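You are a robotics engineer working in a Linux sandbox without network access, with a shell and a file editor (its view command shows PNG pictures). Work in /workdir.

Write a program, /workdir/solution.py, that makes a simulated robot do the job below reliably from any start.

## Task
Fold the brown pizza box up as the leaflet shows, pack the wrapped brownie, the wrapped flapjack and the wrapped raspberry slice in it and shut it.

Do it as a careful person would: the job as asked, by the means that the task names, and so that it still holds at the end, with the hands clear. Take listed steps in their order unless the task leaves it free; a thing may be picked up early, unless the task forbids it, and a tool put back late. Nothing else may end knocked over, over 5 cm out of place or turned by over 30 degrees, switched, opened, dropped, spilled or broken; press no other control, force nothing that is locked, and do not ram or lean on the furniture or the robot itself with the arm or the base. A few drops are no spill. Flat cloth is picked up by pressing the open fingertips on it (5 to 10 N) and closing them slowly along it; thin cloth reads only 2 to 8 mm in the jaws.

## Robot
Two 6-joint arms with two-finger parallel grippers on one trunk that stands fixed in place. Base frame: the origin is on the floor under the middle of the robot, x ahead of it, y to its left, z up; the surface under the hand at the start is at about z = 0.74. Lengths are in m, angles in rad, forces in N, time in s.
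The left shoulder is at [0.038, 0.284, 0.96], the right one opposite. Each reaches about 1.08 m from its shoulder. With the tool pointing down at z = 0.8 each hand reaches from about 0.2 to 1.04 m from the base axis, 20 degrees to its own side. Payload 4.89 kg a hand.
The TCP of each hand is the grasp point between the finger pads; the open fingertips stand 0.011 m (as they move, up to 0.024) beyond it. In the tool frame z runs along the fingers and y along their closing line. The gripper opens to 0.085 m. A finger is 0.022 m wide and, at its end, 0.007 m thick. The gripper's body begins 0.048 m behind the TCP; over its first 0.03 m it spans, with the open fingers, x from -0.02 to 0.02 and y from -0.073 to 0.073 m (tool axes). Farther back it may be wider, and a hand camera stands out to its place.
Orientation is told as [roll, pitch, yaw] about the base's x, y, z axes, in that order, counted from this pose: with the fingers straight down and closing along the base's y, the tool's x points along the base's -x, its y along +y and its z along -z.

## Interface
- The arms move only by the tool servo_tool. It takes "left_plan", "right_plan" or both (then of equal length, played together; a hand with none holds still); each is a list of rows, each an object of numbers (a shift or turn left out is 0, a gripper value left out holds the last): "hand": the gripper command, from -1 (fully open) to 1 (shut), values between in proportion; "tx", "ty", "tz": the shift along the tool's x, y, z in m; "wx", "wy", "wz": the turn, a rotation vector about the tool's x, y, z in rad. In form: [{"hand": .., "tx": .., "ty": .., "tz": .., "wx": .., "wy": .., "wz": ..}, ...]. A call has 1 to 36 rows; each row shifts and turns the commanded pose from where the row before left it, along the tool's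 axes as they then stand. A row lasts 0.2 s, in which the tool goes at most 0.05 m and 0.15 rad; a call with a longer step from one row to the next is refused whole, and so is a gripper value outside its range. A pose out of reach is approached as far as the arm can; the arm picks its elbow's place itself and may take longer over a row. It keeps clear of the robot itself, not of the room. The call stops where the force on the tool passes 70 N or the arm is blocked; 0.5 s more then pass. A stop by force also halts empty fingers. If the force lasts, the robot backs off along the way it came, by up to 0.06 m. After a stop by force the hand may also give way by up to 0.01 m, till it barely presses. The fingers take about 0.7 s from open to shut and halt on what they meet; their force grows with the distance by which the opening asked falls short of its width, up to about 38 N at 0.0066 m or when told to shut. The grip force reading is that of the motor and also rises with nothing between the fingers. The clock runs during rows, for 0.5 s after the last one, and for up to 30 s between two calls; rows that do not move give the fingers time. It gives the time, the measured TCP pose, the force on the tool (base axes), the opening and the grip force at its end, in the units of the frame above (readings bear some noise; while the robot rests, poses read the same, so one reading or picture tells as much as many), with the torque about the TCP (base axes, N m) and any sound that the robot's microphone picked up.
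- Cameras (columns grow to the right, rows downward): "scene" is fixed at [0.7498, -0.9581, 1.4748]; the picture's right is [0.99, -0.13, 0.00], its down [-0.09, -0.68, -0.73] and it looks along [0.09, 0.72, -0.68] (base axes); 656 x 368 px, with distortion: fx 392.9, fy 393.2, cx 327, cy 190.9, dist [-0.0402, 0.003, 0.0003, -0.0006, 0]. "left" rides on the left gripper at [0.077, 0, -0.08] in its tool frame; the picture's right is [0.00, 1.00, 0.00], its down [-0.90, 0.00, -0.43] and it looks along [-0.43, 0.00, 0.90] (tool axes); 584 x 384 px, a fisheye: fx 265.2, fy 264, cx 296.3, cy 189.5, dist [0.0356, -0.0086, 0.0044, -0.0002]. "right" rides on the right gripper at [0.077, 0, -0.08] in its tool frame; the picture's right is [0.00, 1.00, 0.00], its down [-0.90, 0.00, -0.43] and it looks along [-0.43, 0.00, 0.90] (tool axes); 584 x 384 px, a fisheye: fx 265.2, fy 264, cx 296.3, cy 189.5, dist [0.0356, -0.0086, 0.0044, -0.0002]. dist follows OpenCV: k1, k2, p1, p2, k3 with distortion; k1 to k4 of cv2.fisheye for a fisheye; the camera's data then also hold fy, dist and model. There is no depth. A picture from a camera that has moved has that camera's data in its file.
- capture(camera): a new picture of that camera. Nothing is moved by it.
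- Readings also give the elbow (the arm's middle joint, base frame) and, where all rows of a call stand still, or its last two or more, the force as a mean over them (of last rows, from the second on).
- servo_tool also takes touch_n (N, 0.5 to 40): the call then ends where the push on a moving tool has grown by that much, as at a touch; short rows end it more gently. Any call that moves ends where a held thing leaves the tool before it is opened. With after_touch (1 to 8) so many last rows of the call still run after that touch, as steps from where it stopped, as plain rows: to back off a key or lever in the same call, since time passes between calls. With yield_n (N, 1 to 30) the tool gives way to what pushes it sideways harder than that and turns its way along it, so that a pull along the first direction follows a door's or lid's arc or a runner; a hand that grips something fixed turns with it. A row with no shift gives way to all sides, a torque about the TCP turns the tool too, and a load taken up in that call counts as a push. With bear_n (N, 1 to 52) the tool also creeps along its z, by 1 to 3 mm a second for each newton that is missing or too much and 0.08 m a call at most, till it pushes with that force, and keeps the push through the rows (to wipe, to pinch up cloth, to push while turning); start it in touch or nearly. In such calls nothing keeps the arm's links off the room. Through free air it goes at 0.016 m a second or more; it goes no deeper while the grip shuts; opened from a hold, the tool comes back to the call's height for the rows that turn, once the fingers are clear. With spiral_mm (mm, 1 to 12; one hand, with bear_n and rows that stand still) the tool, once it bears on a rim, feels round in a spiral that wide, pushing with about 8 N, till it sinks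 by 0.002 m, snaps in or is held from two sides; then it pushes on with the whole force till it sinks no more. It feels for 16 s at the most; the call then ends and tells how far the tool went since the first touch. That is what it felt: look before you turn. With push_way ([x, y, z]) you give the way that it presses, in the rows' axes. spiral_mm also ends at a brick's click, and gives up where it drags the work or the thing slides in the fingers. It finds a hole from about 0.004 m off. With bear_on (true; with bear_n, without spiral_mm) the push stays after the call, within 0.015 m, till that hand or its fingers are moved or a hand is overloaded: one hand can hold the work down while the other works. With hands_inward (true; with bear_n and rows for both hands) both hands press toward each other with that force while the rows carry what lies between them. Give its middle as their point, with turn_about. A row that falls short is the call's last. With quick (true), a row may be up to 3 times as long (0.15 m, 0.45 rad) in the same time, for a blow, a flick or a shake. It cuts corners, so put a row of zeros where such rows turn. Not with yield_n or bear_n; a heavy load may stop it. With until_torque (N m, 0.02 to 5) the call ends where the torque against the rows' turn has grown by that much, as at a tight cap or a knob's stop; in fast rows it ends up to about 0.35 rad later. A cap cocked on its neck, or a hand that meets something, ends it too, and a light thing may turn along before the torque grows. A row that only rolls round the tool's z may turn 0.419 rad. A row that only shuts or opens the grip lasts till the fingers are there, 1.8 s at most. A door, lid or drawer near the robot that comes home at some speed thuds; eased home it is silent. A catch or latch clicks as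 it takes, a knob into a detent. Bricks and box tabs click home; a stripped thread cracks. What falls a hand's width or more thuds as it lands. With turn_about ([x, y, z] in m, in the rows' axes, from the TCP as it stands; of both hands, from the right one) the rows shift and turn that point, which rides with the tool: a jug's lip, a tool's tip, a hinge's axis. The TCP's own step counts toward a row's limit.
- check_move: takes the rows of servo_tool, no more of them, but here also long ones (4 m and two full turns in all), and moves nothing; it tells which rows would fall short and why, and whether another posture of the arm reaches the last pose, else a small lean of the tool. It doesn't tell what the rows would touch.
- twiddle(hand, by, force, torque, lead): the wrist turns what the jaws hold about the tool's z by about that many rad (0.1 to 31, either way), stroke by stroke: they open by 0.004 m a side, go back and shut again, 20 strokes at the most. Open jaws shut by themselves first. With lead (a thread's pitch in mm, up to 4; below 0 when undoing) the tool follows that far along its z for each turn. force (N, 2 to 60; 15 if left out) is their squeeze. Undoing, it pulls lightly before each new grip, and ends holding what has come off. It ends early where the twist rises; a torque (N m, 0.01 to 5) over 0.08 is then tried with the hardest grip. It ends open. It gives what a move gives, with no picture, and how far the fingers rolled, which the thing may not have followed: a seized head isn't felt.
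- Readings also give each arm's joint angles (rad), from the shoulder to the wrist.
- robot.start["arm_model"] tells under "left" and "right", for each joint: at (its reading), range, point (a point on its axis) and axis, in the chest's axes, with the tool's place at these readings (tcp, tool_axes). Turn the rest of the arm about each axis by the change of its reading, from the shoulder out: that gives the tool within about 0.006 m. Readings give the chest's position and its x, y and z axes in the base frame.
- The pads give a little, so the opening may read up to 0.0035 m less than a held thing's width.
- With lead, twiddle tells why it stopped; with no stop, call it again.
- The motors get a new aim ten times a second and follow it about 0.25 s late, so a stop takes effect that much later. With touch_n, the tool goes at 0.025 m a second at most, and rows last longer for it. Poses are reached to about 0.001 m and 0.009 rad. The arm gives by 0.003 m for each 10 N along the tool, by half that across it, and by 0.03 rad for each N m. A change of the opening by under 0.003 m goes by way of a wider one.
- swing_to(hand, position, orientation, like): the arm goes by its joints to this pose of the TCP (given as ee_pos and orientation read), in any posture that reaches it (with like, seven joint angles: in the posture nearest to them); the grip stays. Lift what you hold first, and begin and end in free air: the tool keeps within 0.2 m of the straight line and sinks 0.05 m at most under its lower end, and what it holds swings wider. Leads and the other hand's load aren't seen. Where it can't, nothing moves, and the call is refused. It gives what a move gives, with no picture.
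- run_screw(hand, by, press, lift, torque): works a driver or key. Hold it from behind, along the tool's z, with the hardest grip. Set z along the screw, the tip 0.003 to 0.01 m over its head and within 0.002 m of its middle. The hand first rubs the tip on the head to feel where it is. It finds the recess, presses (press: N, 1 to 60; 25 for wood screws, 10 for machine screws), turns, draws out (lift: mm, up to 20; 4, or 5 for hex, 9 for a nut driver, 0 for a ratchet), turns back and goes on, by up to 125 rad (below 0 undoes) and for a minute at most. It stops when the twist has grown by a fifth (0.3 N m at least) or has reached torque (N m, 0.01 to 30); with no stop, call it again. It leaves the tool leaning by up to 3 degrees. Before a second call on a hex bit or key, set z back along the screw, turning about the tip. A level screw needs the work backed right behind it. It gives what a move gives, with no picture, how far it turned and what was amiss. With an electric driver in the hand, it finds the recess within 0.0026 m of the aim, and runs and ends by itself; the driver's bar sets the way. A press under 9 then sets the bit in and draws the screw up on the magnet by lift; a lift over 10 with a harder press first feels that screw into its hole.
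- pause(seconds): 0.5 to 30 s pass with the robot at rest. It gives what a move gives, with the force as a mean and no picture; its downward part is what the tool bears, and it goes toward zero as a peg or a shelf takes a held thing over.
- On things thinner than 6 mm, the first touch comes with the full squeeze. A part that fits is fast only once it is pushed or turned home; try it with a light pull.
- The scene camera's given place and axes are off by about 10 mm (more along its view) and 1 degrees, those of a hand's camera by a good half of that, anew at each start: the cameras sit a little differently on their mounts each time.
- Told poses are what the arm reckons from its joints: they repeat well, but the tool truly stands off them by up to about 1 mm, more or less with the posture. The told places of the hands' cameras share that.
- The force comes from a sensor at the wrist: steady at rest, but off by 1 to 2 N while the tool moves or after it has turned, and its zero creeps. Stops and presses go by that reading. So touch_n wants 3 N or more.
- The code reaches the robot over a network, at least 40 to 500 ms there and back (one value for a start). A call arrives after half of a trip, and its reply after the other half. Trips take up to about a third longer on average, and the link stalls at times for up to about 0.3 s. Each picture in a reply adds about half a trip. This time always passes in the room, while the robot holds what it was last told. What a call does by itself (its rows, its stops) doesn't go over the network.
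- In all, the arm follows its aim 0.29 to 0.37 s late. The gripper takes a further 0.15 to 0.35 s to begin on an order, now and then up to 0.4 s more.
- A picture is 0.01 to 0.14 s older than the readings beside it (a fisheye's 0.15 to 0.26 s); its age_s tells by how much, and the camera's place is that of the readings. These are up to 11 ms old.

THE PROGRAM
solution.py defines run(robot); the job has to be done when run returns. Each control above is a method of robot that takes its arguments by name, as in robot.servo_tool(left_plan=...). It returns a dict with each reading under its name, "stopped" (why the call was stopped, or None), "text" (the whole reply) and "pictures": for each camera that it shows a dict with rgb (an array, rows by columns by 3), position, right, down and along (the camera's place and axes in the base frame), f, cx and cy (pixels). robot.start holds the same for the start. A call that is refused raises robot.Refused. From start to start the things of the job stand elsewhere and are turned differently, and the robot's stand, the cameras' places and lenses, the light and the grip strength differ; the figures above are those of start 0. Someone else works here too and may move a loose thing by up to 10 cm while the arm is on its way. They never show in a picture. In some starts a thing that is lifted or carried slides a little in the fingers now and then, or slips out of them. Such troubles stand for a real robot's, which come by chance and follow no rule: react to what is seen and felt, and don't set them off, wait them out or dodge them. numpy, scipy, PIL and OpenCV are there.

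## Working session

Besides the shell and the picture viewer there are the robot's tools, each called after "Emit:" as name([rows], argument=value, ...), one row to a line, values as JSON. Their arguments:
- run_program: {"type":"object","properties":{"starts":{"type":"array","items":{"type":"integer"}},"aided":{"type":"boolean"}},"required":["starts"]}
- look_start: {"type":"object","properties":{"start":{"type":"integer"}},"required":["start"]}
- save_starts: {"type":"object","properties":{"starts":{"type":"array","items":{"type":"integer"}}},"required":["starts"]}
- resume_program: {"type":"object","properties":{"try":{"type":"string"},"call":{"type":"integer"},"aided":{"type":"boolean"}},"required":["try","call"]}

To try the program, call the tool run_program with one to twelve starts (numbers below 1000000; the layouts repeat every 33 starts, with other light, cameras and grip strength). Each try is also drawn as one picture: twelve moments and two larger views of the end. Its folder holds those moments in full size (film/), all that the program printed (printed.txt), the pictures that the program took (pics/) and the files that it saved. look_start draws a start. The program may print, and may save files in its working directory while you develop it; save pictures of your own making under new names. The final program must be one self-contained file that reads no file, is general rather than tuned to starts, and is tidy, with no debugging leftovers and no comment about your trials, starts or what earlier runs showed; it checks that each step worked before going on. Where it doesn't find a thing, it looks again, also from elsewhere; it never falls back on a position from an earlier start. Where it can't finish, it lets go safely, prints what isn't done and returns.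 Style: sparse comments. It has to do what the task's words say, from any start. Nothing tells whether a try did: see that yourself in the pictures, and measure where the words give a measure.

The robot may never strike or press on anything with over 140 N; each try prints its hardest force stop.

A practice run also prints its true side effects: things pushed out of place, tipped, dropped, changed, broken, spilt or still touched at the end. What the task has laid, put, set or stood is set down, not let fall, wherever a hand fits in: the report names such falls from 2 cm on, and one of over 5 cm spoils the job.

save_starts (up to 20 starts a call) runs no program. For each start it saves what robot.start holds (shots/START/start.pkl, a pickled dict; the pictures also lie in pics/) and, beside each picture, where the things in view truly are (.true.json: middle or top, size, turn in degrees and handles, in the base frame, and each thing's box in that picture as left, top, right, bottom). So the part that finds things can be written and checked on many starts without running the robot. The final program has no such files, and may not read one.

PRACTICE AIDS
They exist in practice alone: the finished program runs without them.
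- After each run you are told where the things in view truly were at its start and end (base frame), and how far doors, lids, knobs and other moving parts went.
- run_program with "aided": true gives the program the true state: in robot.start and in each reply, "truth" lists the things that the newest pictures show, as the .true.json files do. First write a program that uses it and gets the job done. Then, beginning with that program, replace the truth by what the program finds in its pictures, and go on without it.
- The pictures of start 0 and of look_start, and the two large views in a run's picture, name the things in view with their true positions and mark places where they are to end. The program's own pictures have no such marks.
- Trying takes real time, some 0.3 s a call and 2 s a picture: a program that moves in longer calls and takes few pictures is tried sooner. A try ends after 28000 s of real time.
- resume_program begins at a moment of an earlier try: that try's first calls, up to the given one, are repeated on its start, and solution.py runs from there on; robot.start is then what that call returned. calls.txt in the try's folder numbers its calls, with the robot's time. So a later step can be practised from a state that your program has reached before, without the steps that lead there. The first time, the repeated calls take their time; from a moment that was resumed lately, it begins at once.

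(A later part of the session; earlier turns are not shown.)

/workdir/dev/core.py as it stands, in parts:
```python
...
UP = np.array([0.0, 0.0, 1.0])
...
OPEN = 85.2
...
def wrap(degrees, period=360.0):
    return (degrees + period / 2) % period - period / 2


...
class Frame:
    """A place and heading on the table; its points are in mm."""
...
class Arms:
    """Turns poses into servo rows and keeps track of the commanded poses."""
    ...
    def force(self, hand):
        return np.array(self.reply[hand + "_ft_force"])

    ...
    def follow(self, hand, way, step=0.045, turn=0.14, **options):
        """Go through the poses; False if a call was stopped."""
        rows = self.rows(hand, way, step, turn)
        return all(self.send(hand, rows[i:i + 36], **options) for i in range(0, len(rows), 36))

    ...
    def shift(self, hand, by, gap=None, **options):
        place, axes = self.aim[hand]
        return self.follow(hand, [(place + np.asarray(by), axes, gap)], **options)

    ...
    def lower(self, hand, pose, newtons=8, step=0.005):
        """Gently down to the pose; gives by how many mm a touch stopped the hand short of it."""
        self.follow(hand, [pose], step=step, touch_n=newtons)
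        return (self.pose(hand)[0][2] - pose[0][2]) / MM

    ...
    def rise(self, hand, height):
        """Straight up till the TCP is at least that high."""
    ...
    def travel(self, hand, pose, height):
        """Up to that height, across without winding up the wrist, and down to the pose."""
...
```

Emit:
run_program(starts=[8,14,16,18,19,23], aided=true)

```text
start 8: the program ran to its end; ended at 542 s after 298 calls; force stops 0; side effects: none; picture: runs/042_start8/film.png
truly, at the start (base frame, m): brown pizza box middle [0.788, -0.231, 0.741], turned 5.0 degrees; wrapped brownie middle [0.686, 0.27, 0.751], turned -85.0 degrees; brown pizza box inside top [0.788, -0.229, 0.743], turned 5.0 degrees; wrapped flapjack middle [0.935, 0.048, 0.751], turned 71.0 degrees; wrapped raspberry slice middle [0.903, 0.209, 0.751], turned 96.0 degrees; brown pizza box left side middle [0.672, -0.241, 0.741], turned to 0.0 degrees (shut 90.0, open 0.0); brown pizza box left back ear middle [0.661, -0.12, 0.741], turned to 0.0 degrees (shut 90.0, open 0.0); brown pizza box left front ear middle [0.683, -0.363, 0.741], turned to -0.0 degrees (shut 90.0, open 0.0); brown pizza box back wall middle [0.777, -0.109, 0.741], turned to -0.0 degrees (shut 90.0, open 0.0); brown pizza box front wall middle [0.8, -0.352, 0.741], turned to -0.0 degrees (shut 90.0, open 0.0); brown pizza box wall top middle [0.802, -0.381, 0.741], turned to -0.0 degrees (shut 90.0, open 0.0); brown pizza box left lid wing middle [0.659, 0.001, 0.741], turned to 0.0 degrees (shut 90.0, open 0.0); brown pizza box inner wall middle [0.805, -0.409, 0.741], turned to 0.0 degrees (shut 90.0, open 0.0); brown pizza box lid flap middle [0.756, 0.12, 0.741], turned to 0.0 degrees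 (shut 90.0, open 0.0); brown pizza box right side middle [0.905, -0.22, 0.741], turned to 0.0 degrees (shut 90.0, open 0.0); brown pizza box lid middle [0.766, 0.008, 0.741], turned to 0.0 degrees (shut 90.0, open 0.0)
truly, at the end (base frame, m): brown pizza box middle [0.819, -0.047, 0.742], turned 145.0 degrees; wrapped brownie middle [0.686, 0.27, 0.751], turned -85.0 degrees; brown pizza box inside top [0.818, -0.048, 0.743], turned 145.0 degrees; wrapped flapjack middle [0.669, 0.4, 0.751], turned 0.0 degrees; wrapped raspberry slice middle [0.904, 0.214, 0.751], turned 96.0 degrees; brown pizza box lid flap middle [0.615, -0.334, 0.741], turned to -0.0 degrees (shut 90.0, open 0.0); brown pizza box right lid wing middle [0.591, -0.183, 0.742], turned to 0.2 degrees (shut 90.0, open 0.0); brown pizza box lid middle [0.68, -0.242, 0.741], turned to 0.0 degrees (shut 90.0, open 0.0); brown pizza box left lid wing middle [0.766, -0.307, 0.742], turned to 0.4 degrees (shut 90.0, open 0.0); brown pizza box right back ear middle [0.653, -0.079, 0.742], turned to 0.3 degrees (shut 90.0, open 0.0); brown pizza box back wall middle [0.748, -0.147, 0.741], turned to -0.0 degrees (shut 90.0, open 0.0)
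truly, parts that move: brown pizza box left side turns from 90 (shut) to 0 (open) degrees: 0 at the start, -0.1 to 0.1 on the way, -0 at the end; brown pizza box left back ear turns from 90 (shut) to 0 (open) degrees: 0 at the start, 0 to 0.7 on the way, 0 at the end; brown pizza box left front ear turns from 90 (shut) to 0 (open) degrees: -0 at the start, -0 to 0.7 on the way, 0.7 at the end; brown pizza box back wall turns from 90 (shut) to 0 (open) degrees: -0 at the start, -0 to 0.2 on the way, -0 at the end; brown pizza box front wall turns from 90 (shut) to 0 (open) degrees: -0 at the start, -0 to -0 on the way, 0 at the end; brown pizza box wall top turns from 90 (shut) to 0 (open) degrees: -0 at the start, -0 to -0 on the way, -0 at the end; brown pizza box left lid wing turns from 90 (shut) to 0 (open) degrees: 0 at the start, 0 to 0.4 on the way, 0.4 at the end; brown pizza box inner wall turns from 90 (shut) to 0 (open) degrees: 0 at the start, 0 to 0 on the way, -0 at the end
Could not fold the sides up yet: the box is not in sight.
Could not fold the sides up yet: the box is not in sight.
Could not fold the sides up yet: the box is not in sight.
Could not fold the sides up yet: the box is not in sight.
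Could not fold the sides up yet: the box is not in sight.
Not done: fold the sides up, turn the ears in, fold the front wall up, lock the inner wall, fold the wings up, fold the flap up, pack the brownie, pack the flapjack, pack the raspberry slice, raise the lid, bend the lid over, shut the lid.

start 14: the program ran to its end; ended at 977 s after 524 calls; force stops 0; side effects: none; picture: runs/042_start14/film.png
truly, at the start (base frame, m): brown pizza box middle [0.792, -0.228, 0.741], turned 147.0 degrees; wrapped brownie middle [0.733, 0.141, 0.751], turned 159.0 degrees; brown pizza box inside top [0.791, -0.23, 0.743], turned 147.0 degrees; wrapped flapjack middle [0.821, 0.261, 0.751], turned 65.0 degrees; wrapped raspberry slice middle [0.964, 0.092, 0.751], turned 73.0 degrees; brown pizza box right back ear middle [0.627, -0.266, 0.741], turned to 0.0 degrees (shut 90.0, open 0.0); brown pizza box back wall middle [0.725, -0.331, 0.741], turned to -0.0 degrees (shut 90.0, open 0.0); brown pizza box right lid wing middle [0.569, -0.373, 0.741], turned to 0.0 degrees (shut 90.0, open 0.0); brown pizza box lid middle [0.661, -0.429, 0.741], turned to 0.0 degrees (shut 90.0, open 0.0); brown pizza box right side middle [0.694, -0.164, 0.741], turned to 0.0 degrees (shut 90.0, open 0.0); brown pizza box left back ear middle [0.823, -0.394, 0.741], turned to 0.0 degrees (shut 90.0, open 0.0); brown pizza box left lid wing middle [0.749, -0.49, 0.741], turned to 0.0 degrees (shut 90.0, open 0.0); brown pizza box lid flap middle [0.599, -0.523, 0.741], turned to 0.0 degrees (shut 90.0, open 0.0); brown pizza box left side middle [0.89, -0.292, 0.741], turned to 0.0 degrees (shut 90.0, open 0.0); brown pizza box right front ear middle [0.761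, -0.062, 0.741], turned to -0.0 degrees (shut 90.0, open 0.0); brown pizza box front wall middle [0.859, -0.126, 0.741], turned to -0.0 degrees (shut 90.0, open 0.0)
truly, at the end (base frame, m): brown pizza box middle [0.746, -0.015, 0.741], turned 180.0 degrees; brown pizza box back wall middle [0.746, -0.112, 0.767], turned to 88.5 degrees (shut 90.0, open 0.0); brown pizza box wall top middle [0.746, 0.079, 0.793], turned to 84.1 degrees (shut 90.0, open 0.0); brown pizza box front wall middle [0.746, 0.082, 0.767], turned to 89.5 degrees (shut 90.0, open 0.0)
truly, parts that move: brown pizza box right back ear turns from 90 (shut) to 0 (open) degrees: 0 at the start, -20.1 to 154.9 on the way, 90.6 at the end; brown pizza box back wall turns from 90 (shut) to 0 (open) degrees: -0 at the start, -1 to 90.5 on the way, 88.5 at the end; brown pizza box right lid wing turns from 90 (shut) to 0 (open) degrees: 0 at the start, 0 to 154.3 on the way, 88.8 at the end; brown pizza box lid turns from 90 (shut) to 0 (open) degrees: 0 at the start, -2.3 to 91 on the way, 91 at the end; brown pizza box right side turns from 90 (shut) to 0 (open) degrees: 0 at the start, -0.1 to 143.4 on the way, 89.2 at the end; brown pizza box left back ear turns from 90 (shut) to 0 (open) degrees: 0 at the start, -14 to 153.9 on the way, 89.5 at the end; brown pizza box left lid wing turns from 90 (shut) to 0 (open) degrees: 0 at the start, 0 to 156 on the way, 93 at the end; brown pizza box lid flap turns from 90 (shut) to 0 (open) degrees: 0 at the start, 0 to 112.5 on the way, 88.9 at the end
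The box is folded, packed and shut.

start 16: the program ran to its end; ended at 1014 s after 533 calls; force stops 0; side effects: none; picture: runs/042_start16/film.png
truly, at the start (base frame, m): brown pizza box middle [0.761, -0.283, 0.741], turned 151.0 degrees; wrapped brownie middle [0.714, 0.25, 0.751], turned 57.0 degrees; brown pizza box inside top [0.76, -0.284, 0.743], turned 151.0 degrees; wrapped flapjack middle [0.835, 0.13, 0.751], turned 173.0 degrees; wrapped raspberry slice middle [0.882, -0.007, 0.751], turned 82.0 degrees; brown pizza box right back ear middle [0.6, -0.334, 0.741], turned to 0.0 degrees (shut 90.0, open 0.0); brown pizza box back wall middle [0.703, -0.39, 0.741], turned to -0.0 degrees (shut 90.0, open 0.0); brown pizza box right side middle [0.658, -0.227, 0.741], turned to 0.0 degrees (shut 90.0, open 0.0); brown pizza box right lid wing middle [0.551, -0.445, 0.741], turned to 0.0 degrees (shut 90.0, open 0.0); brown pizza box lid middle [0.647, -0.493, 0.741], turned to -0.0 degrees (shut 90.0, open 0.0); brown pizza box left back ear middle [0.806, -0.445, 0.741], turned to 0.0 degrees (shut 90.0, open 0.0); brown pizza box left side middle [0.864, -0.338, 0.741], turned to 0.0 degrees (shut 90.0, open 0.0); brown pizza box right front ear middle [0.717, -0.119, 0.741], turned to -0.0 degrees (shut 90.0, open 0.0); brown pizza box front wall middle [0.819, -0.175, 0.741], turned to -0.0 degrees (shut 90.0, open 0.0); brown pizza box left lid wing middle [0.739, -0.547, 0.741], turned to 0.0 degrees (shut 90.0, open 0.0); brown pizza box wall top middle [0.833, -0.15, 0.741], turned to -0.0 degrees (shut 90.0, open 0.0)
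truly, at the end (base frame, m): brown pizza box middle [0.746, -0.015, 0.741], turned 180.0 degrees; brown pizza box back wall middle [0.746, -0.112, 0.767], turned to 89.1 degrees (shut 90.0, open 0.0); brown pizza box wall top middle [0.746, 0.079, 0.793], turned to 88.3 degrees (shut 90.0, open 0.0); brown pizza box front wall middle [0.746, 0.082, 0.767], turned to 89.4 degrees (shut 90.0, open 0.0)
truly, parts that move: brown pizza box right back ear turns from 90 (shut) to 0 (open) degrees: 0 at the start, -21.1 to 156.7 on the way, 91.1 at the end; brown pizza box back wall turns from 90 (shut) to 0 (open) degrees: -0 at the start, -0.7 to 90.5 on the way, 89.1 at the end; brown pizza box right side turns from 90 (shut) to 0 (open) degrees: 0 at the start, 0 to 143.7 on the way, 89.2 at the end; brown pizza box right lid wing turns from 90 (shut) to 0 (open) degrees: 0 at the start, 0 to 155.4 on the way, 89.4 at the end; brown pizza box lid turns from 90 (shut) to 0 (open) degrees: -0 at the start, -2.2 to 90.8 on the way, 90.8 at the end; brown pizza box left back ear turns from 90 (shut) to 0 (open) degrees: 0 at the start, -15.8 to 153.3 on the way, 89.5 at the end; brown pizza box left side turns from 90 (shut) to 0 (open) degrees: 0 at the start, 0 to 141.9 on the way, 89.2 at the end; brown pizza box right front ear turns from 90 (shut) to 0 (open) degrees: -0 at the start, -21.1 to 153.2 on the way, 89.6 at the end
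The box is folded, packed and shut.

start 18: the program ran to its end; ended at 1118 s after 551 calls; force stops 0; side effects: none; picture: runs/042_start18/film.png
truly, at the start (base frame, m): brown pizza box middle [0.751, -0.242, 0.741], turned 150.0 degrees; wrapped brownie middle [0.714, 0.174, 0.751], turned 64.0 degrees; brown pizza box inside top [0.751, -0.243, 0.743], turned 150.0 degrees; wrapped flapjack middle [0.932, 0.068, 0.751], turned -110.0 degrees; wrapped raspberry slice middle [0.71, 0.04, 0.751], turned 26.0 degrees; brown pizza box right back ear middle [0.589, -0.288, 0.741], turned to 0.0 degrees (shut 90.0, open 0.0); brown pizza box back wall middle [0.69, -0.348, 0.741], turned to -0.0 degrees (shut 90.0, open 0.0); brown pizza box right side middle [0.65, -0.183, 0.741], turned to 0.0 degrees (shut 90.0, open 0.0); brown pizza box right lid wing middle [0.537, -0.398, 0.741], turned to 0.0 degrees (shut 90.0, open 0.0); brown pizza box lid middle [0.631, -0.449, 0.741], turned to 0.0 degrees (shut 90.0, open 0.0); brown pizza box left back ear middle [0.791, -0.406, 0.741], turned to 0.0 degrees (shut 90.0, open 0.0); brown pizza box left lid wing middle [0.722, -0.506, 0.741], turned to 0.0 degrees (shut 90.0, open 0.0); brown pizza box left side middle [0.853, -0.301, 0.741], turned to 0.0 degrees (shut 90.0, open 0.0); brown pizza box right front ear middle [0.712, -0.077, 0.741], turned to -0.0 degrees (shut 90.0, open 0.0); brown pizza box lid flap middle [0.574, -0.546, 0.741], turned to 0.0 degrees (shut 90.0, open 0.0); brown pizza box front wall middle [0.813, -0.136, 0.741], turned to -0.0 degrees (shut 90.0, open 0.0)
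truly, at the end (base frame, m): brown pizza box middle [0.744, -0.014, 0.741], turned 179.0 degrees; brown pizza box back wall middle [0.743, -0.111, 0.767], turned to 89.5 degrees (shut 90.0, open 0.0); brown pizza box wall top middle [0.746, 0.08, 0.793], turned to 88.8 degrees (shut 90.0, open 0.0); brown pizza box front wall middle [0.746, 0.083, 0.767], turned to 89.4 degrees (shut 90.0, open 0.0)
truly, parts that move: brown pizza box right back ear turns from 90 (shut) to 0 (open) degrees: 0 at the start, -13.6 to 155.6 on the way, 90.5 at the end; brown pizza box back wall turns from 90 (shut) to 0 (open) degrees: -0 at the start, -1.3 to 90.5 on the way, 89.5 at the end; brown pizza box right side turns from 90 (shut) to 0 (open) degrees: 0 at the start, 0 to 141.2 on the way, 89.2 at the end; brown pizza box right lid wing turns from 90 (shut) to 0 (open) degrees: 0 at the start, 0 to 154.6 on the way, 87.9 at the end; brown pizza box lid turns from 90 (shut) to 0 (open) degrees: 0 at the start, -2.4 to 90.8 on the way, 90.8 at the end; brown pizza box left back ear turns from 90 (shut) to 0 (open) degrees: 0 at the start, -13.2 to 154.3 on the way, 89.6 at the end; brown pizza box left lid wing turns from 90 (shut) to 0 (open) degrees: 0 at the start, 0 to 157.3 on the way, 93.8 at the end; brown pizza box left side turns from 90 (shut) to 0 (open) degrees: 0 at the start, 0 to 141 on the way, 89.2 at the end
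The box is folded, packed and shut.

start 19: the program ran to its end; ended at 966 s after 524 calls; force stops 0; side effects: none; picture: runs/042_start19/film.png
truly, at the start (base frame, m): brown pizza box middle [0.778, -0.312, 0.741], turned 154.0 degrees; wrapped brownie middle [0.664, 0.008, 0.751], turned 107.0 degrees; brown pizza box inside top [0.778, -0.313, 0.743], turned 154.0 degrees; wrapped flapjack middle [0.771, 0.11, 0.751], turned 127.0 degrees; wrapped raspberry slice middle [0.901, 0.206, 0.751], turned 20.0 degrees; brown pizza box right back ear middle [0.62, -0.369, 0.741], turned to 0.0 degrees (shut 90.0, open 0.0); brown pizza box right lid wing middle [0.575, -0.482, 0.741], turned to 0.0 degrees (shut 90.0, open 0.0); brown pizza box right side middle [0.673, -0.26, 0.741], turned to 0.0 degrees (shut 90.0, open 0.0); brown pizza box back wall middle [0.724, -0.421, 0.741], turned to -0.0 degrees (shut 90.0, open 0.0); brown pizza box lid middle [0.672, -0.526, 0.741], turned to 0.0 degrees (shut 90.0, open 0.0); brown pizza box right front ear middle [0.728, -0.15, 0.741], turned to -0.0 degrees (shut 90.0, open 0.0); brown pizza box lid flap middle [0.623, -0.627, 0.741], turned to 0.0 degrees (shut 90.0, open 0.0); brown pizza box left back ear middle [0.829, -0.473, 0.741], turned to 0.0 degrees (shut 90.0, open 0.0); brown pizza box front wall middle [0.833, -0.202, 0.741], turned to -0.0 degrees (shut 90.0, open 0.0)
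truly, at the end (base frame, m): brown pizza box back wall middle [0.745, -0.11, 0.767], turned to 89.9 degrees (shut 90.0, open 0.0); brown pizza box wall top middle [0.748, 0.08, 0.793], turned to 88.4 degrees (shut 90.0, open 0.0); brown pizza box front wall middle [0.748, 0.083, 0.767], turned to 89.4 degrees (shut 90.0, open 0.0)
truly, parts that move: brown pizza box right back ear turns from 90 (shut) to 0 (open) degrees: 0 at the start, -18.5 to 153.7 on the way, 89.6 at the end; brown pizza box right lid wing turns from 90 (shut) to 0 (open) degrees: 0 at the start, 0 to 157.2 on the way, 88.6 at the end; brown pizza box right side turns from 90 (shut) to 0 (open) degrees: 0 at the start, 0 to 142.8 on the way, 89.2 at the end; brown pizza box back wall turns from 90 (shut) to 0 (open) degrees: -0 at the start, -1.1 to 90.5 on the way, 89.9 at the end; brown pizza box lid turns from 90 (shut) to 0 (open) degrees: 0 at the start, -2.3 to 90.3 on the way, 90.3 at the end; brown pizza box right front ear turns from 90 (shut) to 0 (open) degrees: -0 at the start, -18.5 to 154.6 on the way, 89.6 at the end; brown pizza box lid flap turns from 90 (shut) to 0 (open) degrees: 0 at the start, 0 to 111.8 on the way, 89.9 at the end; brown pizza box left back ear turns from 90 (shut) to 0 (open) degrees: 0 at the start, -11.5 to 154.4 on the way, 89.6 at the end
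The box is folded, packed and shut.

start 23: the program ran to its end; ended at 923 s after 519 calls; force stops 0; side effects: none; picture: runs/042_start23/film.png
truly, at the start (base frame, m): brown pizza box middle [0.792, -0.098, 0.741], turned -145.0 degrees; wrapped brownie middle [0.732, 0.164, 0.751], turned -12.0 degrees; brown pizza box inside top [0.793, -0.099, 0.743], turned -145.0 degrees; wrapped flapjack middle [0.82, 0.272, 0.751], turned 15.0 degrees; wrapped raspberry slice middle [0.956, 0.178, 0.751], turned -15.0 degrees; brown pizza box right back ear middle [0.764, -0.264, 0.741], turned to 0.0 degrees (shut 90.0, open 0.0); brown pizza box right side middle [0.695, -0.164, 0.741], turned to 0.0 degrees (shut 90.0, open 0.0); brown pizza box right lid wing middle [0.841, -0.358, 0.741], turned to 0.0 degrees (shut 90.0, open 0.0); brown pizza box back wall middle [0.861, -0.199, 0.741], turned to -0.0 degrees (shut 90.0, open 0.0); brown pizza box right front ear middle [0.626, -0.063, 0.741], turned to -0.0 degrees (shut 90.0, open 0.0); brown pizza box lid middle [0.927, -0.295, 0.741], turned to 0.0 degrees (shut 90.0, open 0.0); brown pizza box inner wall middle [0.69, 0.05, 0.741], turned to 0.0 degrees (shut 90.0, open 0.0); brown pizza box left front ear middle [0.819, 0.069, 0.741], turned to -0.0 degrees (shut 90.0, open 0.0); brown pizza box front wall middle [0.722, 0.003, 0.741], turned to -0.0 degrees (shut 90.0, open 0.0); brown pizza box wall top middle [0.706, 0.027, 0.741], turned to -0.0 degrees (shut 90.0, open 0.0); brown pizza box left back ear middle [0.957, -0.132, 0.741], turned to 0.0 degrees (shut 90.0, open 0.0)
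truly, at the end (base frame, m): brown pizza box middle [0.743, -0.021, 0.741], turned -178.0 degrees; brown pizza box back wall middle [0.747, -0.117, 0.767], turned to 89.4 degrees (shut 90.0, open 0.0); brown pizza box wall top middle [0.739, 0.073, 0.793], turned to 79.1 degrees (shut 90.0, open 0.0); brown pizza box right lid wing middle [0.656, -0.026, 0.772], turned to 90.2 degrees (shut 90.0, open 0.0); brown pizza box right side middle [0.651, -0.024, 0.767], turned to 89.3 degrees (shut 90.0, open 0.0); brown pizza box front wall middle [0.739, 0.076, 0.767], turned to 89.6 degrees (shut 90.0, open 0.0)
truly, parts that move: brown pizza box right back ear turns from 90 (shut) to 0 (open) degrees: 0 at the start, -20.3 to 156 on the way, 90.1 at the end; brown pizza box right side turns from 90 (shut) to 0 (open) degrees: 0 at the start, -0.1 to 143.4 on the way, 89.3 at the end; brown pizza box right lid wing turns from 90 (shut) to 0 (open) degrees: 0 at the start, 0 to 156.1 on the way, 90.2 at the end; brown pizza box back wall turns from 90 (shut) to 0 (open) degrees: -0 at the start, -1.1 to 90.5 on the way, 89.4 at the end; brown pizza box right front ear turns from 90 (shut) to 0 (open) degrees: -0 at the start, -20.3 to 154.2 on the way, 89.6 at the end; brown pizza box lid turns from 90 (shut) to 0 (open) degrees: 0 at the start, -2.3 to 91.1 on the way, 91.1 at the end; brown pizza box inner wall turns from 90 (shut) to 0 (open) degrees: 0 at the start, 0 to 128.4 on the way, 99.9 at the end; brown pizza box left front ear turns from 90 (shut) to 0 (open) degrees: -0 at the start, -14.4 to 155.9 on the way, 89.6 at the end
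The box is folded, packed and shut.
```

```bash
cd /workdir; grep -E "slide.(together)|^!!|   fit" runs/042_start8/log.txt | sed -n 7,38p | cut -c1-170; for s in 23 14 18; do echo; grep -A40 "== step 9" runs/042_start$s/log.txt | grep -E "roll" | sed -n 9,24p | cut -c1-150; done; grep "WT=" runs/042_start23/log.txt | tail -4 | cut -c1-140
```

```text
   fit n2 (760.6,-231.0)-162.3 q0.72 s0.13 err [-0.4 -0. ] 0.7
#80 147s arrange.slide.together L(52.5,-189.0,17.5) F(0,0,-0) w0 R(173.1,58.7,21.9) F(0,-1,-1) w0 box=(699,-190,742)-164/t0
   fit n2 (698.9,-191.1)-163.3 q0.98 s0.13 err [-0.1 -1.1] 0.7
   fit n2 (698.6,-189.9)-163.1 q0.77 s0.13 err [-0.4  0.1] 0.9
#105 195s arrange.slide.together L(37.4,-169.1,19.3) F(-0,0,0) w0 R(-37.4,171.1,20.1) F(1,0,0) w0 box=(703,-191,742)-115/t0
   fit n2 (703.8,-191.7)-114.9 q0.97 s0.19 err [ 0.8 -0.7] 0.1
   fit n2 (704.2,-191.7)-114.1 q0.61 s0.23 err [ 1.2 -0.7] 0.9
#131 245s arrange.slide.together L(-66.3,-97.3,19.9) F(-0,-0,-1) w0 R(66.3,96.4,19.9) F(1,-0,-1) w0 box=(711,-189,742)-79/t0 LFE=1 LBE=1 LID=-2
   fit n2 (713.0,-188.8)-77.0 q0.40 s0.69 err [2.  0.2] 2.0
   fit n2 (711.8,-189.5)-78.3 q0.97 s0.17 err [ 0.8 -0.5] 0.7
   fit n2 (710.9,-187.1)-78.1 q0.55 s0.15 err [-0.1  1.9] 0.9
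#155 292s arrange.slide.together L(-168.8,-30.5,19.4) F(-1,0,-1) w0 R(173.4,31.2,20.1) F(-1,-0,-0) w0 box=(797,-182,742)-57/t0 LID=0
   fit n2 (716.6,-184.9)-28.2 q0.05 s1.37 err [-80.4  -2.9] 28.8
   fit n2 (798.3,-181.5)-56.5 q0.94 s0.15 err [1.3 0.5] 0.5
   fit n2 (797.0,-181.0)-56.6 q0.65 s0.13 err [-0.  1.] 0.4
#179 340s arrange.slide.together L(-302.3,-18.8,19.6) F(0,0,-0) w0 R(39.9,42.9,19.6) F(-0,-0,-0) w0 box=(819,-47,742)-35/t0 rasp=(904,214,751)96/t0
   fit n2 (739.6,-79.8)-4.2 q0.04 s1.52 err [-79.4 -32.8] 30.8
   fit n2 (818.7,-46.1)-35.1 q0.93 s0.13 err [-0.3  0.9] -0.1
   fit n2 (818.4,-47.8)-35.1 q0.49 s0.14 err [-0.6 -0.8] -0.1
   fit n2 (818.4,-47.8)-35.1 q0.49 s0.14 err [-0.6 -0.8] -0.1
!! Could not fold the sides up yet: the box is not in sight.
   fit n2 (818.7,-45.8)-35.1 q0.93 s0.13 err [-0.3  1.2] -0.1
   fit n2 (818.4,-47.9)-35.1 q0.52 s0.14 err [-0.6 -0.9] -0.1
   fit n2 (818.4,-47.9)-35.1 q0.52 s0.14 err [-0.6 -0.9] -0.1
!! Could not fold the sides up yet: the box is not in sight.
   fit n2 (818.8,-45.8)-35.1 q0.94 s0.13 err [-0.2  1.2] -0.1
   fit n2 (818.4,-47.9)-35.1 q0.52 s0.13 err [-0.6 -0.9] -0.1
   fit n2 (818.4,-47.9)-35.1 q0.52 s0.13 err [-0.6 -0.9] -0.1
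!! Could not fold the sides up yet: the box is not in sight.
   fit n2 (818.8,-46.0)-35.0 q0.94 s0.12 err [-0.2  1. ] -0.0
   fit n2 (818.5,-47.9)-35.1 q0.53 s0.15 err [-0.5 -0.9] -0.1
   fit n2 (818.5,-47.9)-35.1 q0.53 s0.15 err [-0.5 -0.9] -0.1

#250 467s roll L(-46.2,88.5,20.1) F(-1,-8,2) w18 WT=37 IW=125
#251 468s roll L(-46.2,89.6,19.5) F(-2,-0,1) w16 WT=42 IW=124 stop 2 (left hand): the held thing left the tool;  one
#252 469s roll L(-46.1,92.0,17.6) F(-2,-1,6) w11 box=(747,-67,741)4/t0 WT=54 IW=122 RS=88 LS=88
#253 470s roll.rise.shift R(-2.6,-47.5,62.7) F(-0,-0,-0) w85 box=(747,-67,741)3/t0 IW=121 WT=56
#254 471s roll.rise.settle R(-2.6,-47.4,62.7) F(-0,0,-0) w85 IW=120 WT=57
#255 474s roll.travel R(64.8,87.4,71.8) F(-0,-0,0) w0 WT=58
#256 475s roll.travel R(63.1,87.8,71.7) F(0,-0,0) w0
#257 476s roll R(63.8,88.1,60.0) F(0,1,0) w0
#258 477s roll R(63.8,88.3,55.8) F(-1,-0,3) w0
#259 479s roll R(64.2,88.5,55.7) F(0,-1,1) w0 box=(747,-66,742)3/t0 IW=117 WT=59 stop 2 (left hand): the held thing left the tool;  one
#260 480s roll R(64.3,88.8,54.9) F(-4,-2,16) w0 box=(748,-67,742)4/t0 IW=119 WT=60 BW=-1
#261 481s roll R(64.3,88.9,54.8) F(-6,-2,20) w0 WT=61
#262 482s roll R(64.5,89.1,54.7) F(-7,-2,25) w0 box=(748,-67,743)4/t1 IW=118 WT=62
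#263 483s roll R(64.9,88.3,53.5) F(-6,-3,28) w0 box=(748,-67,742)4/t0 IW=105 WT=75 LS=89 RS=89
#264 484s roll R(64.7,88.4,52.9) F(-8,-4,33) w0 box=(748,-67,742)4/t1 IW=100 WT=80 heard: click, click
#265 484s roll R(64.8,88.7,52.8) F(-10,-4,38) w0 box=(748,-67,743)4/t1 WT=81

#250 487s roll L(-45.3,89.4,22.7) F(1,-4,5) w20 WT=35 IW=124 RS=87 LS=87
#251 489s roll L(-45.5,92.4,20.3) F(1,-2,8) w14 WT=49 IW=122
#252 491s roll L(-45.0,93.6,18.2) F(0,1,8) w11 IW=121 WT=55 RS=88 LS=88
#253 493s roll.rise.shift R(-3.3,-45.6,62.5) F(-0,0,-1) w85 box=(748,-65,741)-1/t0 IW=120 WT=57
#254 494s roll.rise.settle R(-3.3,-45.6,62.4) F(-0,-0,-1) w85
#255 496s roll.travel R(64.1,88.2,71.7) F(-0,0,0) w0 WT=58
#256 498s roll R(64.2,88.3,60.0) F(0,-0,-0) w0
#257 499s roll R(64.0,88.3,55.2) F(-1,0,2) w0 box=(748,-66,741)-1/t0
#258 500s roll R(64.0,88.4,54.9) F(-3,-1,9) w0
#259 501s roll R(64.4,88.5,55.0) F(-1,-1,1) w0 box=(749,-66,742)-1/t0 stop 1 (left hand): the held thing left the tool;  one
#260 503s roll R(64.3,88.9,54.2) F(-6,-3,19) w0 box=(749,-66,742)0/t1 IW=119 WT=59 BW=-1
#261 504s roll R(64.4,89.0,53.7) F(-7,-3,24) w0 box=(749,-66,743)0/t1 IW=115 WT=65
#262 505s roll R(64.7,88.3,52.0) F(-7,-4,28) w0 box=(750,-66,742)0/t1 IW=99 WT=82 LS=89 RS=89 heard: click, click
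#263 506s roll R(64.8,88.4,51.9) F(-8,-4,31) w0
#264 506s roll R(64.9,88.4,51.5) F(-8,-6,35) w0 box=(750,-66,743)0/t1 IW=96 WT=85
#265 508s roll R(64.0,88.2,89.2) F(-1,0,-0) w0 box=(749,-67,742)0/t0 IW=94 WT=86 BW=0

#294 612s roll L(-44.6,89.4,23.3) F(2,-6,6) w22 WT=30 IW=125 RS=86 LS=86
#295 614s roll L(-44.7,93.2,19.4) F(2,-3,6) w14 WT=47 IW=123 RS=87 LS=87
#296 617s roll L(-44.7,94.4,18.2) F(1,3,7) w11 IW=121 WT=54 RS=88 LS=88
#297 618s roll.rise.shift R(-3.4,-44.8,62.3) F(-1,-0,-0) w85 WT=56
#298 619s roll.rise.settle R(-3.1,-44.8,62.4) F(-1,-1,0) w85 IW=120
#299 621s roll.travel R(64.6,87.6,72.1) F(-0,-1,1) w0 box=(742,-65,741)-1/t0 WT=57
#300 622s roll.travel R(63.5,87.6,72.2) F(0,-1,0) w0
#301 624s roll R(63.2,87.7,60.3) F(0,-1,0) w0
#302 625s roll R(63.2,87.6,55.2) F(-0,-1,3) w0
#303 627s roll R(63.2,87.5,54.9) F(-2,-2,9) w0 WT=58
#304 628s roll R(63.1,87.9,54.5) F(-4,-2,15) w0 box=(742,-65,742)-1/t0 IW=119 WT=59
#305 629s roll R(63.4,87.9,54.0) F(-5,-3,18) w0 IW=113 WT=65
#306 630s roll R(63.2,87.5,52.4) F(-6,-4,22) w0 IW=99 WT=81 LS=89 RS=89 heard: click, click
#307 631s roll R(63.6,87.7,52.4) F(-8,-5,26) w0 box=(743,-65,743)0/t1 BW=-1
#308 633s roll R(64.4,87.2,52.3) F(-2,-2,4) w0 box=(744,-66,742)0/t0 IW=96 WT=84 BW=0 stop 1 (left hand): the held thing left the tool;  one
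#309 635s roll R(64.9,88.2,51.2) F(-8,-5,37) w0 box=(745,-66,743)1/t1 IW=90 WT=90 BW=-1
#264 484s roll R(64.7,88.4,52.9) F(-8,-4,33) w0 box=(748,-67,742)4/t1 IW=100 WT=80 heard: click, click
#265 484s roll R(64.8,88.7,52.8) F(-10,-4,38) w0 box=(748,-67,743)4/t1 WT=81
#267 488s roll.grip L(-46.2,92.3,15.6) F(0,0,-1) w40 box=(747,-67,742)4/t0 WT=80
#353 645s confirm.watch.travel R(0.7,-349.8,190.7) F(-0,0,1) w85 WT=79
```

```bash
cd /workdir && grep -h "stop" runs/042_start23/printed.txt | head -3; cat > tmp/t_drag.py <<'E'

def run(robot):
    arms = Arms(robot); T = {}
    def box():
        r = robot.capture(camera='scene')
        t = [t for t in r['truth'] if t['name'] == 'brown pizza box'] or [t for t in robot.capture(camera='right')['truth'] if t['name'] == 'brown pizza box']
        return Frame(*t[0]['centre'][:2], wrap(t[0]['yaw'] + 180), 0.74)
    sgn = -1
    for gap, lean, depth, step, cam in [(0, 15, 5, .005, 270), (0, 15, 13, .005, 270), (0, 0, 5, .005, 270), (0, 0, 13, .005, 270), (OPEN, 15, 5, .005, 270), (OPEN, 15, 13, .005, 270),
                                   (OPEN, 0, 5, .005, 270), (OPEN, 0, 13, .005, 270), (0, 15, 13, .015, 270), (0, 15, 13, .015, 270), (0, 15, 20, .01, 270), (0, 15, 20, .01, 270), (OPEN, 15, 13, .01, 180), (OPEN, 15, 13, .01, 180)]:
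        b = box(); f = Frame(*b.origin[:2], 0, 0.74)
        pose = lambda y, z: f.pose((0, y, z), cam, (0, -lean) if cam == 270 else (-lean, 0), gap)
        arms.travel('right', pose(0, 20), 0.8)
        low = arms.lower('right', pose(0, 0), 5) - depth
        arms.follow('right', [pose(0, low)] * 3); F0 = arms.force('right')
        arms.follow('right', [pose(sgn * 100, low)], step=step); F = arms.force('right')
        arms.bearing.add('right'); st = None
        if not arms.shift('right', UP * 0.04): st = arms.reply['stopped']
        arms.rise('right', 0.83); c = box()
        print(gap, lean, depth, step, cam, 'F0', F0.round(), 'F', F.round(), 'moved', ((c.origin - b.origin) * 1000).round()[:2], round(c.heading - b.heading), st)
        sgn = -sgn
E
cat dev/core.py tmp/t_drag.py > solution.py
```

```text
(no output)
```

Emit:
run_program(starts=[3], aided=true)

```text
start 3: the program ran to its end; ended at 173 s after 120 calls; force stops 2, the hardest at 70 N; side effects: none; picture: runs/043_start3/film.png
truly, at the start (base frame, m): brown pizza box middle [0.788, -0.129, 0.741], turned -170.0 degrees; wrapped brownie middle [0.745, 0.137, 0.751], turned -151.0 degrees; brown pizza box inside top [0.789, -0.131, 0.743], turned -170.0 degrees; wrapped flapjack middle [1.062, 0.126, 0.751], turned -90.0 degrees; wrapped raspberry slice middle [0.949, 0.093, 0.751], turned 160.0 degrees; brown pizza box right side middle [0.673, -0.149, 0.741], turned to 0.0 degrees (shut 90.0, open 0.0); brown pizza box right back ear middle [0.693, -0.269, 0.741], turned to 0.0 degrees (shut 90.0, open 0.0); brown pizza box right front ear middle [0.652, -0.028, 0.741], turned to -0.0 degrees (shut 90.0, open 0.0); brown pizza box back wall middle [0.809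, -0.25, 0.741], turned to -0.0 degrees (shut 90.0, open 0.0); brown pizza box right lid wing middle [0.723, -0.386, 0.741], turned to 0.0 degrees (shut 90.0, open 0.0); brown pizza box front wall middle [0.768, -0.009, 0.741], turned to -0.0 degrees (shut 90.0, open 0.0); brown pizza box lid middle [0.828, -0.365, 0.741], turned to 0.0 degrees (shut 90.0, open 0.0); brown pizza box wall top middle [0.763, 0.02, 0.741], turned to -0.0 degrees (shut 90.0, open 0.0); brown pizza box inner wall middle [0.758, 0.048, 0.741], turned to 0.0 degrees (shut 90.0, open 0.0); brown pizza box left side middle [0.904, -0.11, 0.741], turned to 0.0 degrees (shut 90.0, open 0.0); brown pizza box left back ear middle [0.924, -0.23, 0.741], turned to 0.0 degrees (shut 90.0, open 0.0)
truly, at the end (base frame, m): brown pizza box middle [0.847, -0.09, 0.741], turned -169.0 degrees; wrapped brownie middle [0.745, 0.137, 0.751], turned -151.0 degrees; brown pizza box inside top [0.847, -0.092, 0.743], turned -169.0 degrees; wrapped flapjack middle [1.062, 0.126, 0.751], turned -90.0 degrees; wrapped raspberry slice middle [0.957, 0.101, 0.751], turned 153.0 degrees; brown pizza box front wall middle [0.824, 0.03, 0.742], turned to 0.3 degrees (shut 90.0, open 0.0); brown pizza box right side middle [0.732, -0.112, 0.742], turned to 0.7 degrees (shut 90.0, open 0.0); brown pizza box left side middle [0.962, -0.068, 0.742], turned to 0.6 degrees (shut 90.0, open 0.0); brown pizza box wall top middle [0.818, 0.058, 0.742], turned to 0.0 degrees (shut 90.0, open 0.0); brown pizza box back wall middle [0.869, -0.21, 0.741], turned to -0.0 degrees (shut 90.0, open 0.0); brown pizza box right front ear middle [0.709, 0.008, 0.742], turned to 0.4 degrees (shut 90.0, open 0.0); brown pizza box left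 front ear middle [0.939, 0.052, 0.742], turned to 0.4 degrees (shut 90.0, open 0.0); brown pizza box inner wall middle [0.813, 0.086, 0.742], turned to 0.0 degrees (shut 90.0, open 0.0); brown pizza box right back ear middle [0.754, -0.232, 0.742], turned to 0.8 degrees (shut 90.0, open 0.0); brown pizza box left back ear middle [0.984, -0.188, 0.742], turned to 0.4 degrees (shut 90.0, open 0.0); brown pizza box lid middle [0.891, -0.325, 0.741], turned to 0.0 degrees (shut 90.0, open 0.0)
truly, parts that move: brown pizza box right side turns from 90 (shut) to 0 (open) degrees: 0 at the start, 0 to 0.8 on the way, 0.7 at the end; brown pizza box right back ear turns from 90 (shut) to 0 (open) degrees: 0 at the start, 0 to 0.8 on the way, 0.8 at the end; brown pizza box right front ear turns from 90 (shut) to 0 (open) degrees: -0 at the start, -0 to 0.4 on the way, 0.4 at the end; brown pizza box back wall turns from 90 (shut) to 0 (open) degrees: -0 at the start, -0 to 0.2 on the way, -0 at the end; brown pizza box right lid wing turns from 90 (shut) to 0 (open) degrees: 0 at the start, 0 to 0 on the way, 0 at the end; brown pizza box front wall turns from 90 (shut) to 0 (open) degrees: -0 at the start, -0 to 0.5 on the way, 0.3 at the end; brown pizza box lid turns from 90 (shut) to 0 (open) degrees: 0 at the start, -0.2 to 0 on the way, 0 at the end; brown pizza box wall top turns from 90 (shut) to 0 (open) degrees: -0 at the start, -0.1 to -0 on the way, 0 at the end
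0 15 5 0.005 270 F0 [-3.  0.  9.] F [-0.  4. 11.] moved [  4. -68.] 0 None
0 15 13 0.005 270 F0 [-10.  -1.  26.] F [ -2. -10.  25.] moved [ 9. 74.] 1 None
0 0 5 0.005 270 F0 [-3. -0.  9.] F [-0.  4.  9.] moved [  4. -65.] 0 None
0 0 13 0.005 270 F0 [-8. -3. 25.] F [-2. -9. 23.] moved [ 8. 69.] 1 None
85.2 15 5 0.005 270 F0 [-0.  2. 10.] F [-0.  3.  9.] moved [  2. -85.] 1 None
85.2 15 13 0.005 270 F0 [-5.  0. 24.] F [-0. -6. 18.] moved [ 2. 82.] 0 None
85.2 0 5 0.005 270 F0 [-4. -1. 10.] F [-0.  3.  7.] moved [  3. -79.] 1 stopped in row 1 (right hand): the held thing left the tool; the commanded pose is now the measured one
85.2 0 13 0.005 270 F0 [-9. -1. 25.] F [-2. -7. 16.] moved [ 8. 81.] 0 None
0 15 13 0.015 270 F0 [-9.  0. 24.] F [ 0.  8. 22.] moved [  3. -74.] -1 None
0 15 13 0.015 270 F0 [-7. -0. 25.] F [ -1. -10.  23.] moved [ 7. 76.] 0 None
0 15 20 0.01 270 F0 [-11.  -2.  38.] F [-2. -2.  5.] moved [ 3. -9.] -1 None
0 15 20 0.01 270 F0 [-12.  -2.  38.] F [-2. -0.  5.] moved [ 6. 33.] 0 None
85.2 15 13 0.01 180 F0 [-3. -2. 21.] F [-0.  7. 20.] moved [ -2. -70.] 0 None
85.2 15 13 0.01 180 F0 [-6. -2. 22.] F [ 1. -8. 19.] moved [ 2. 74.] -1 None
```

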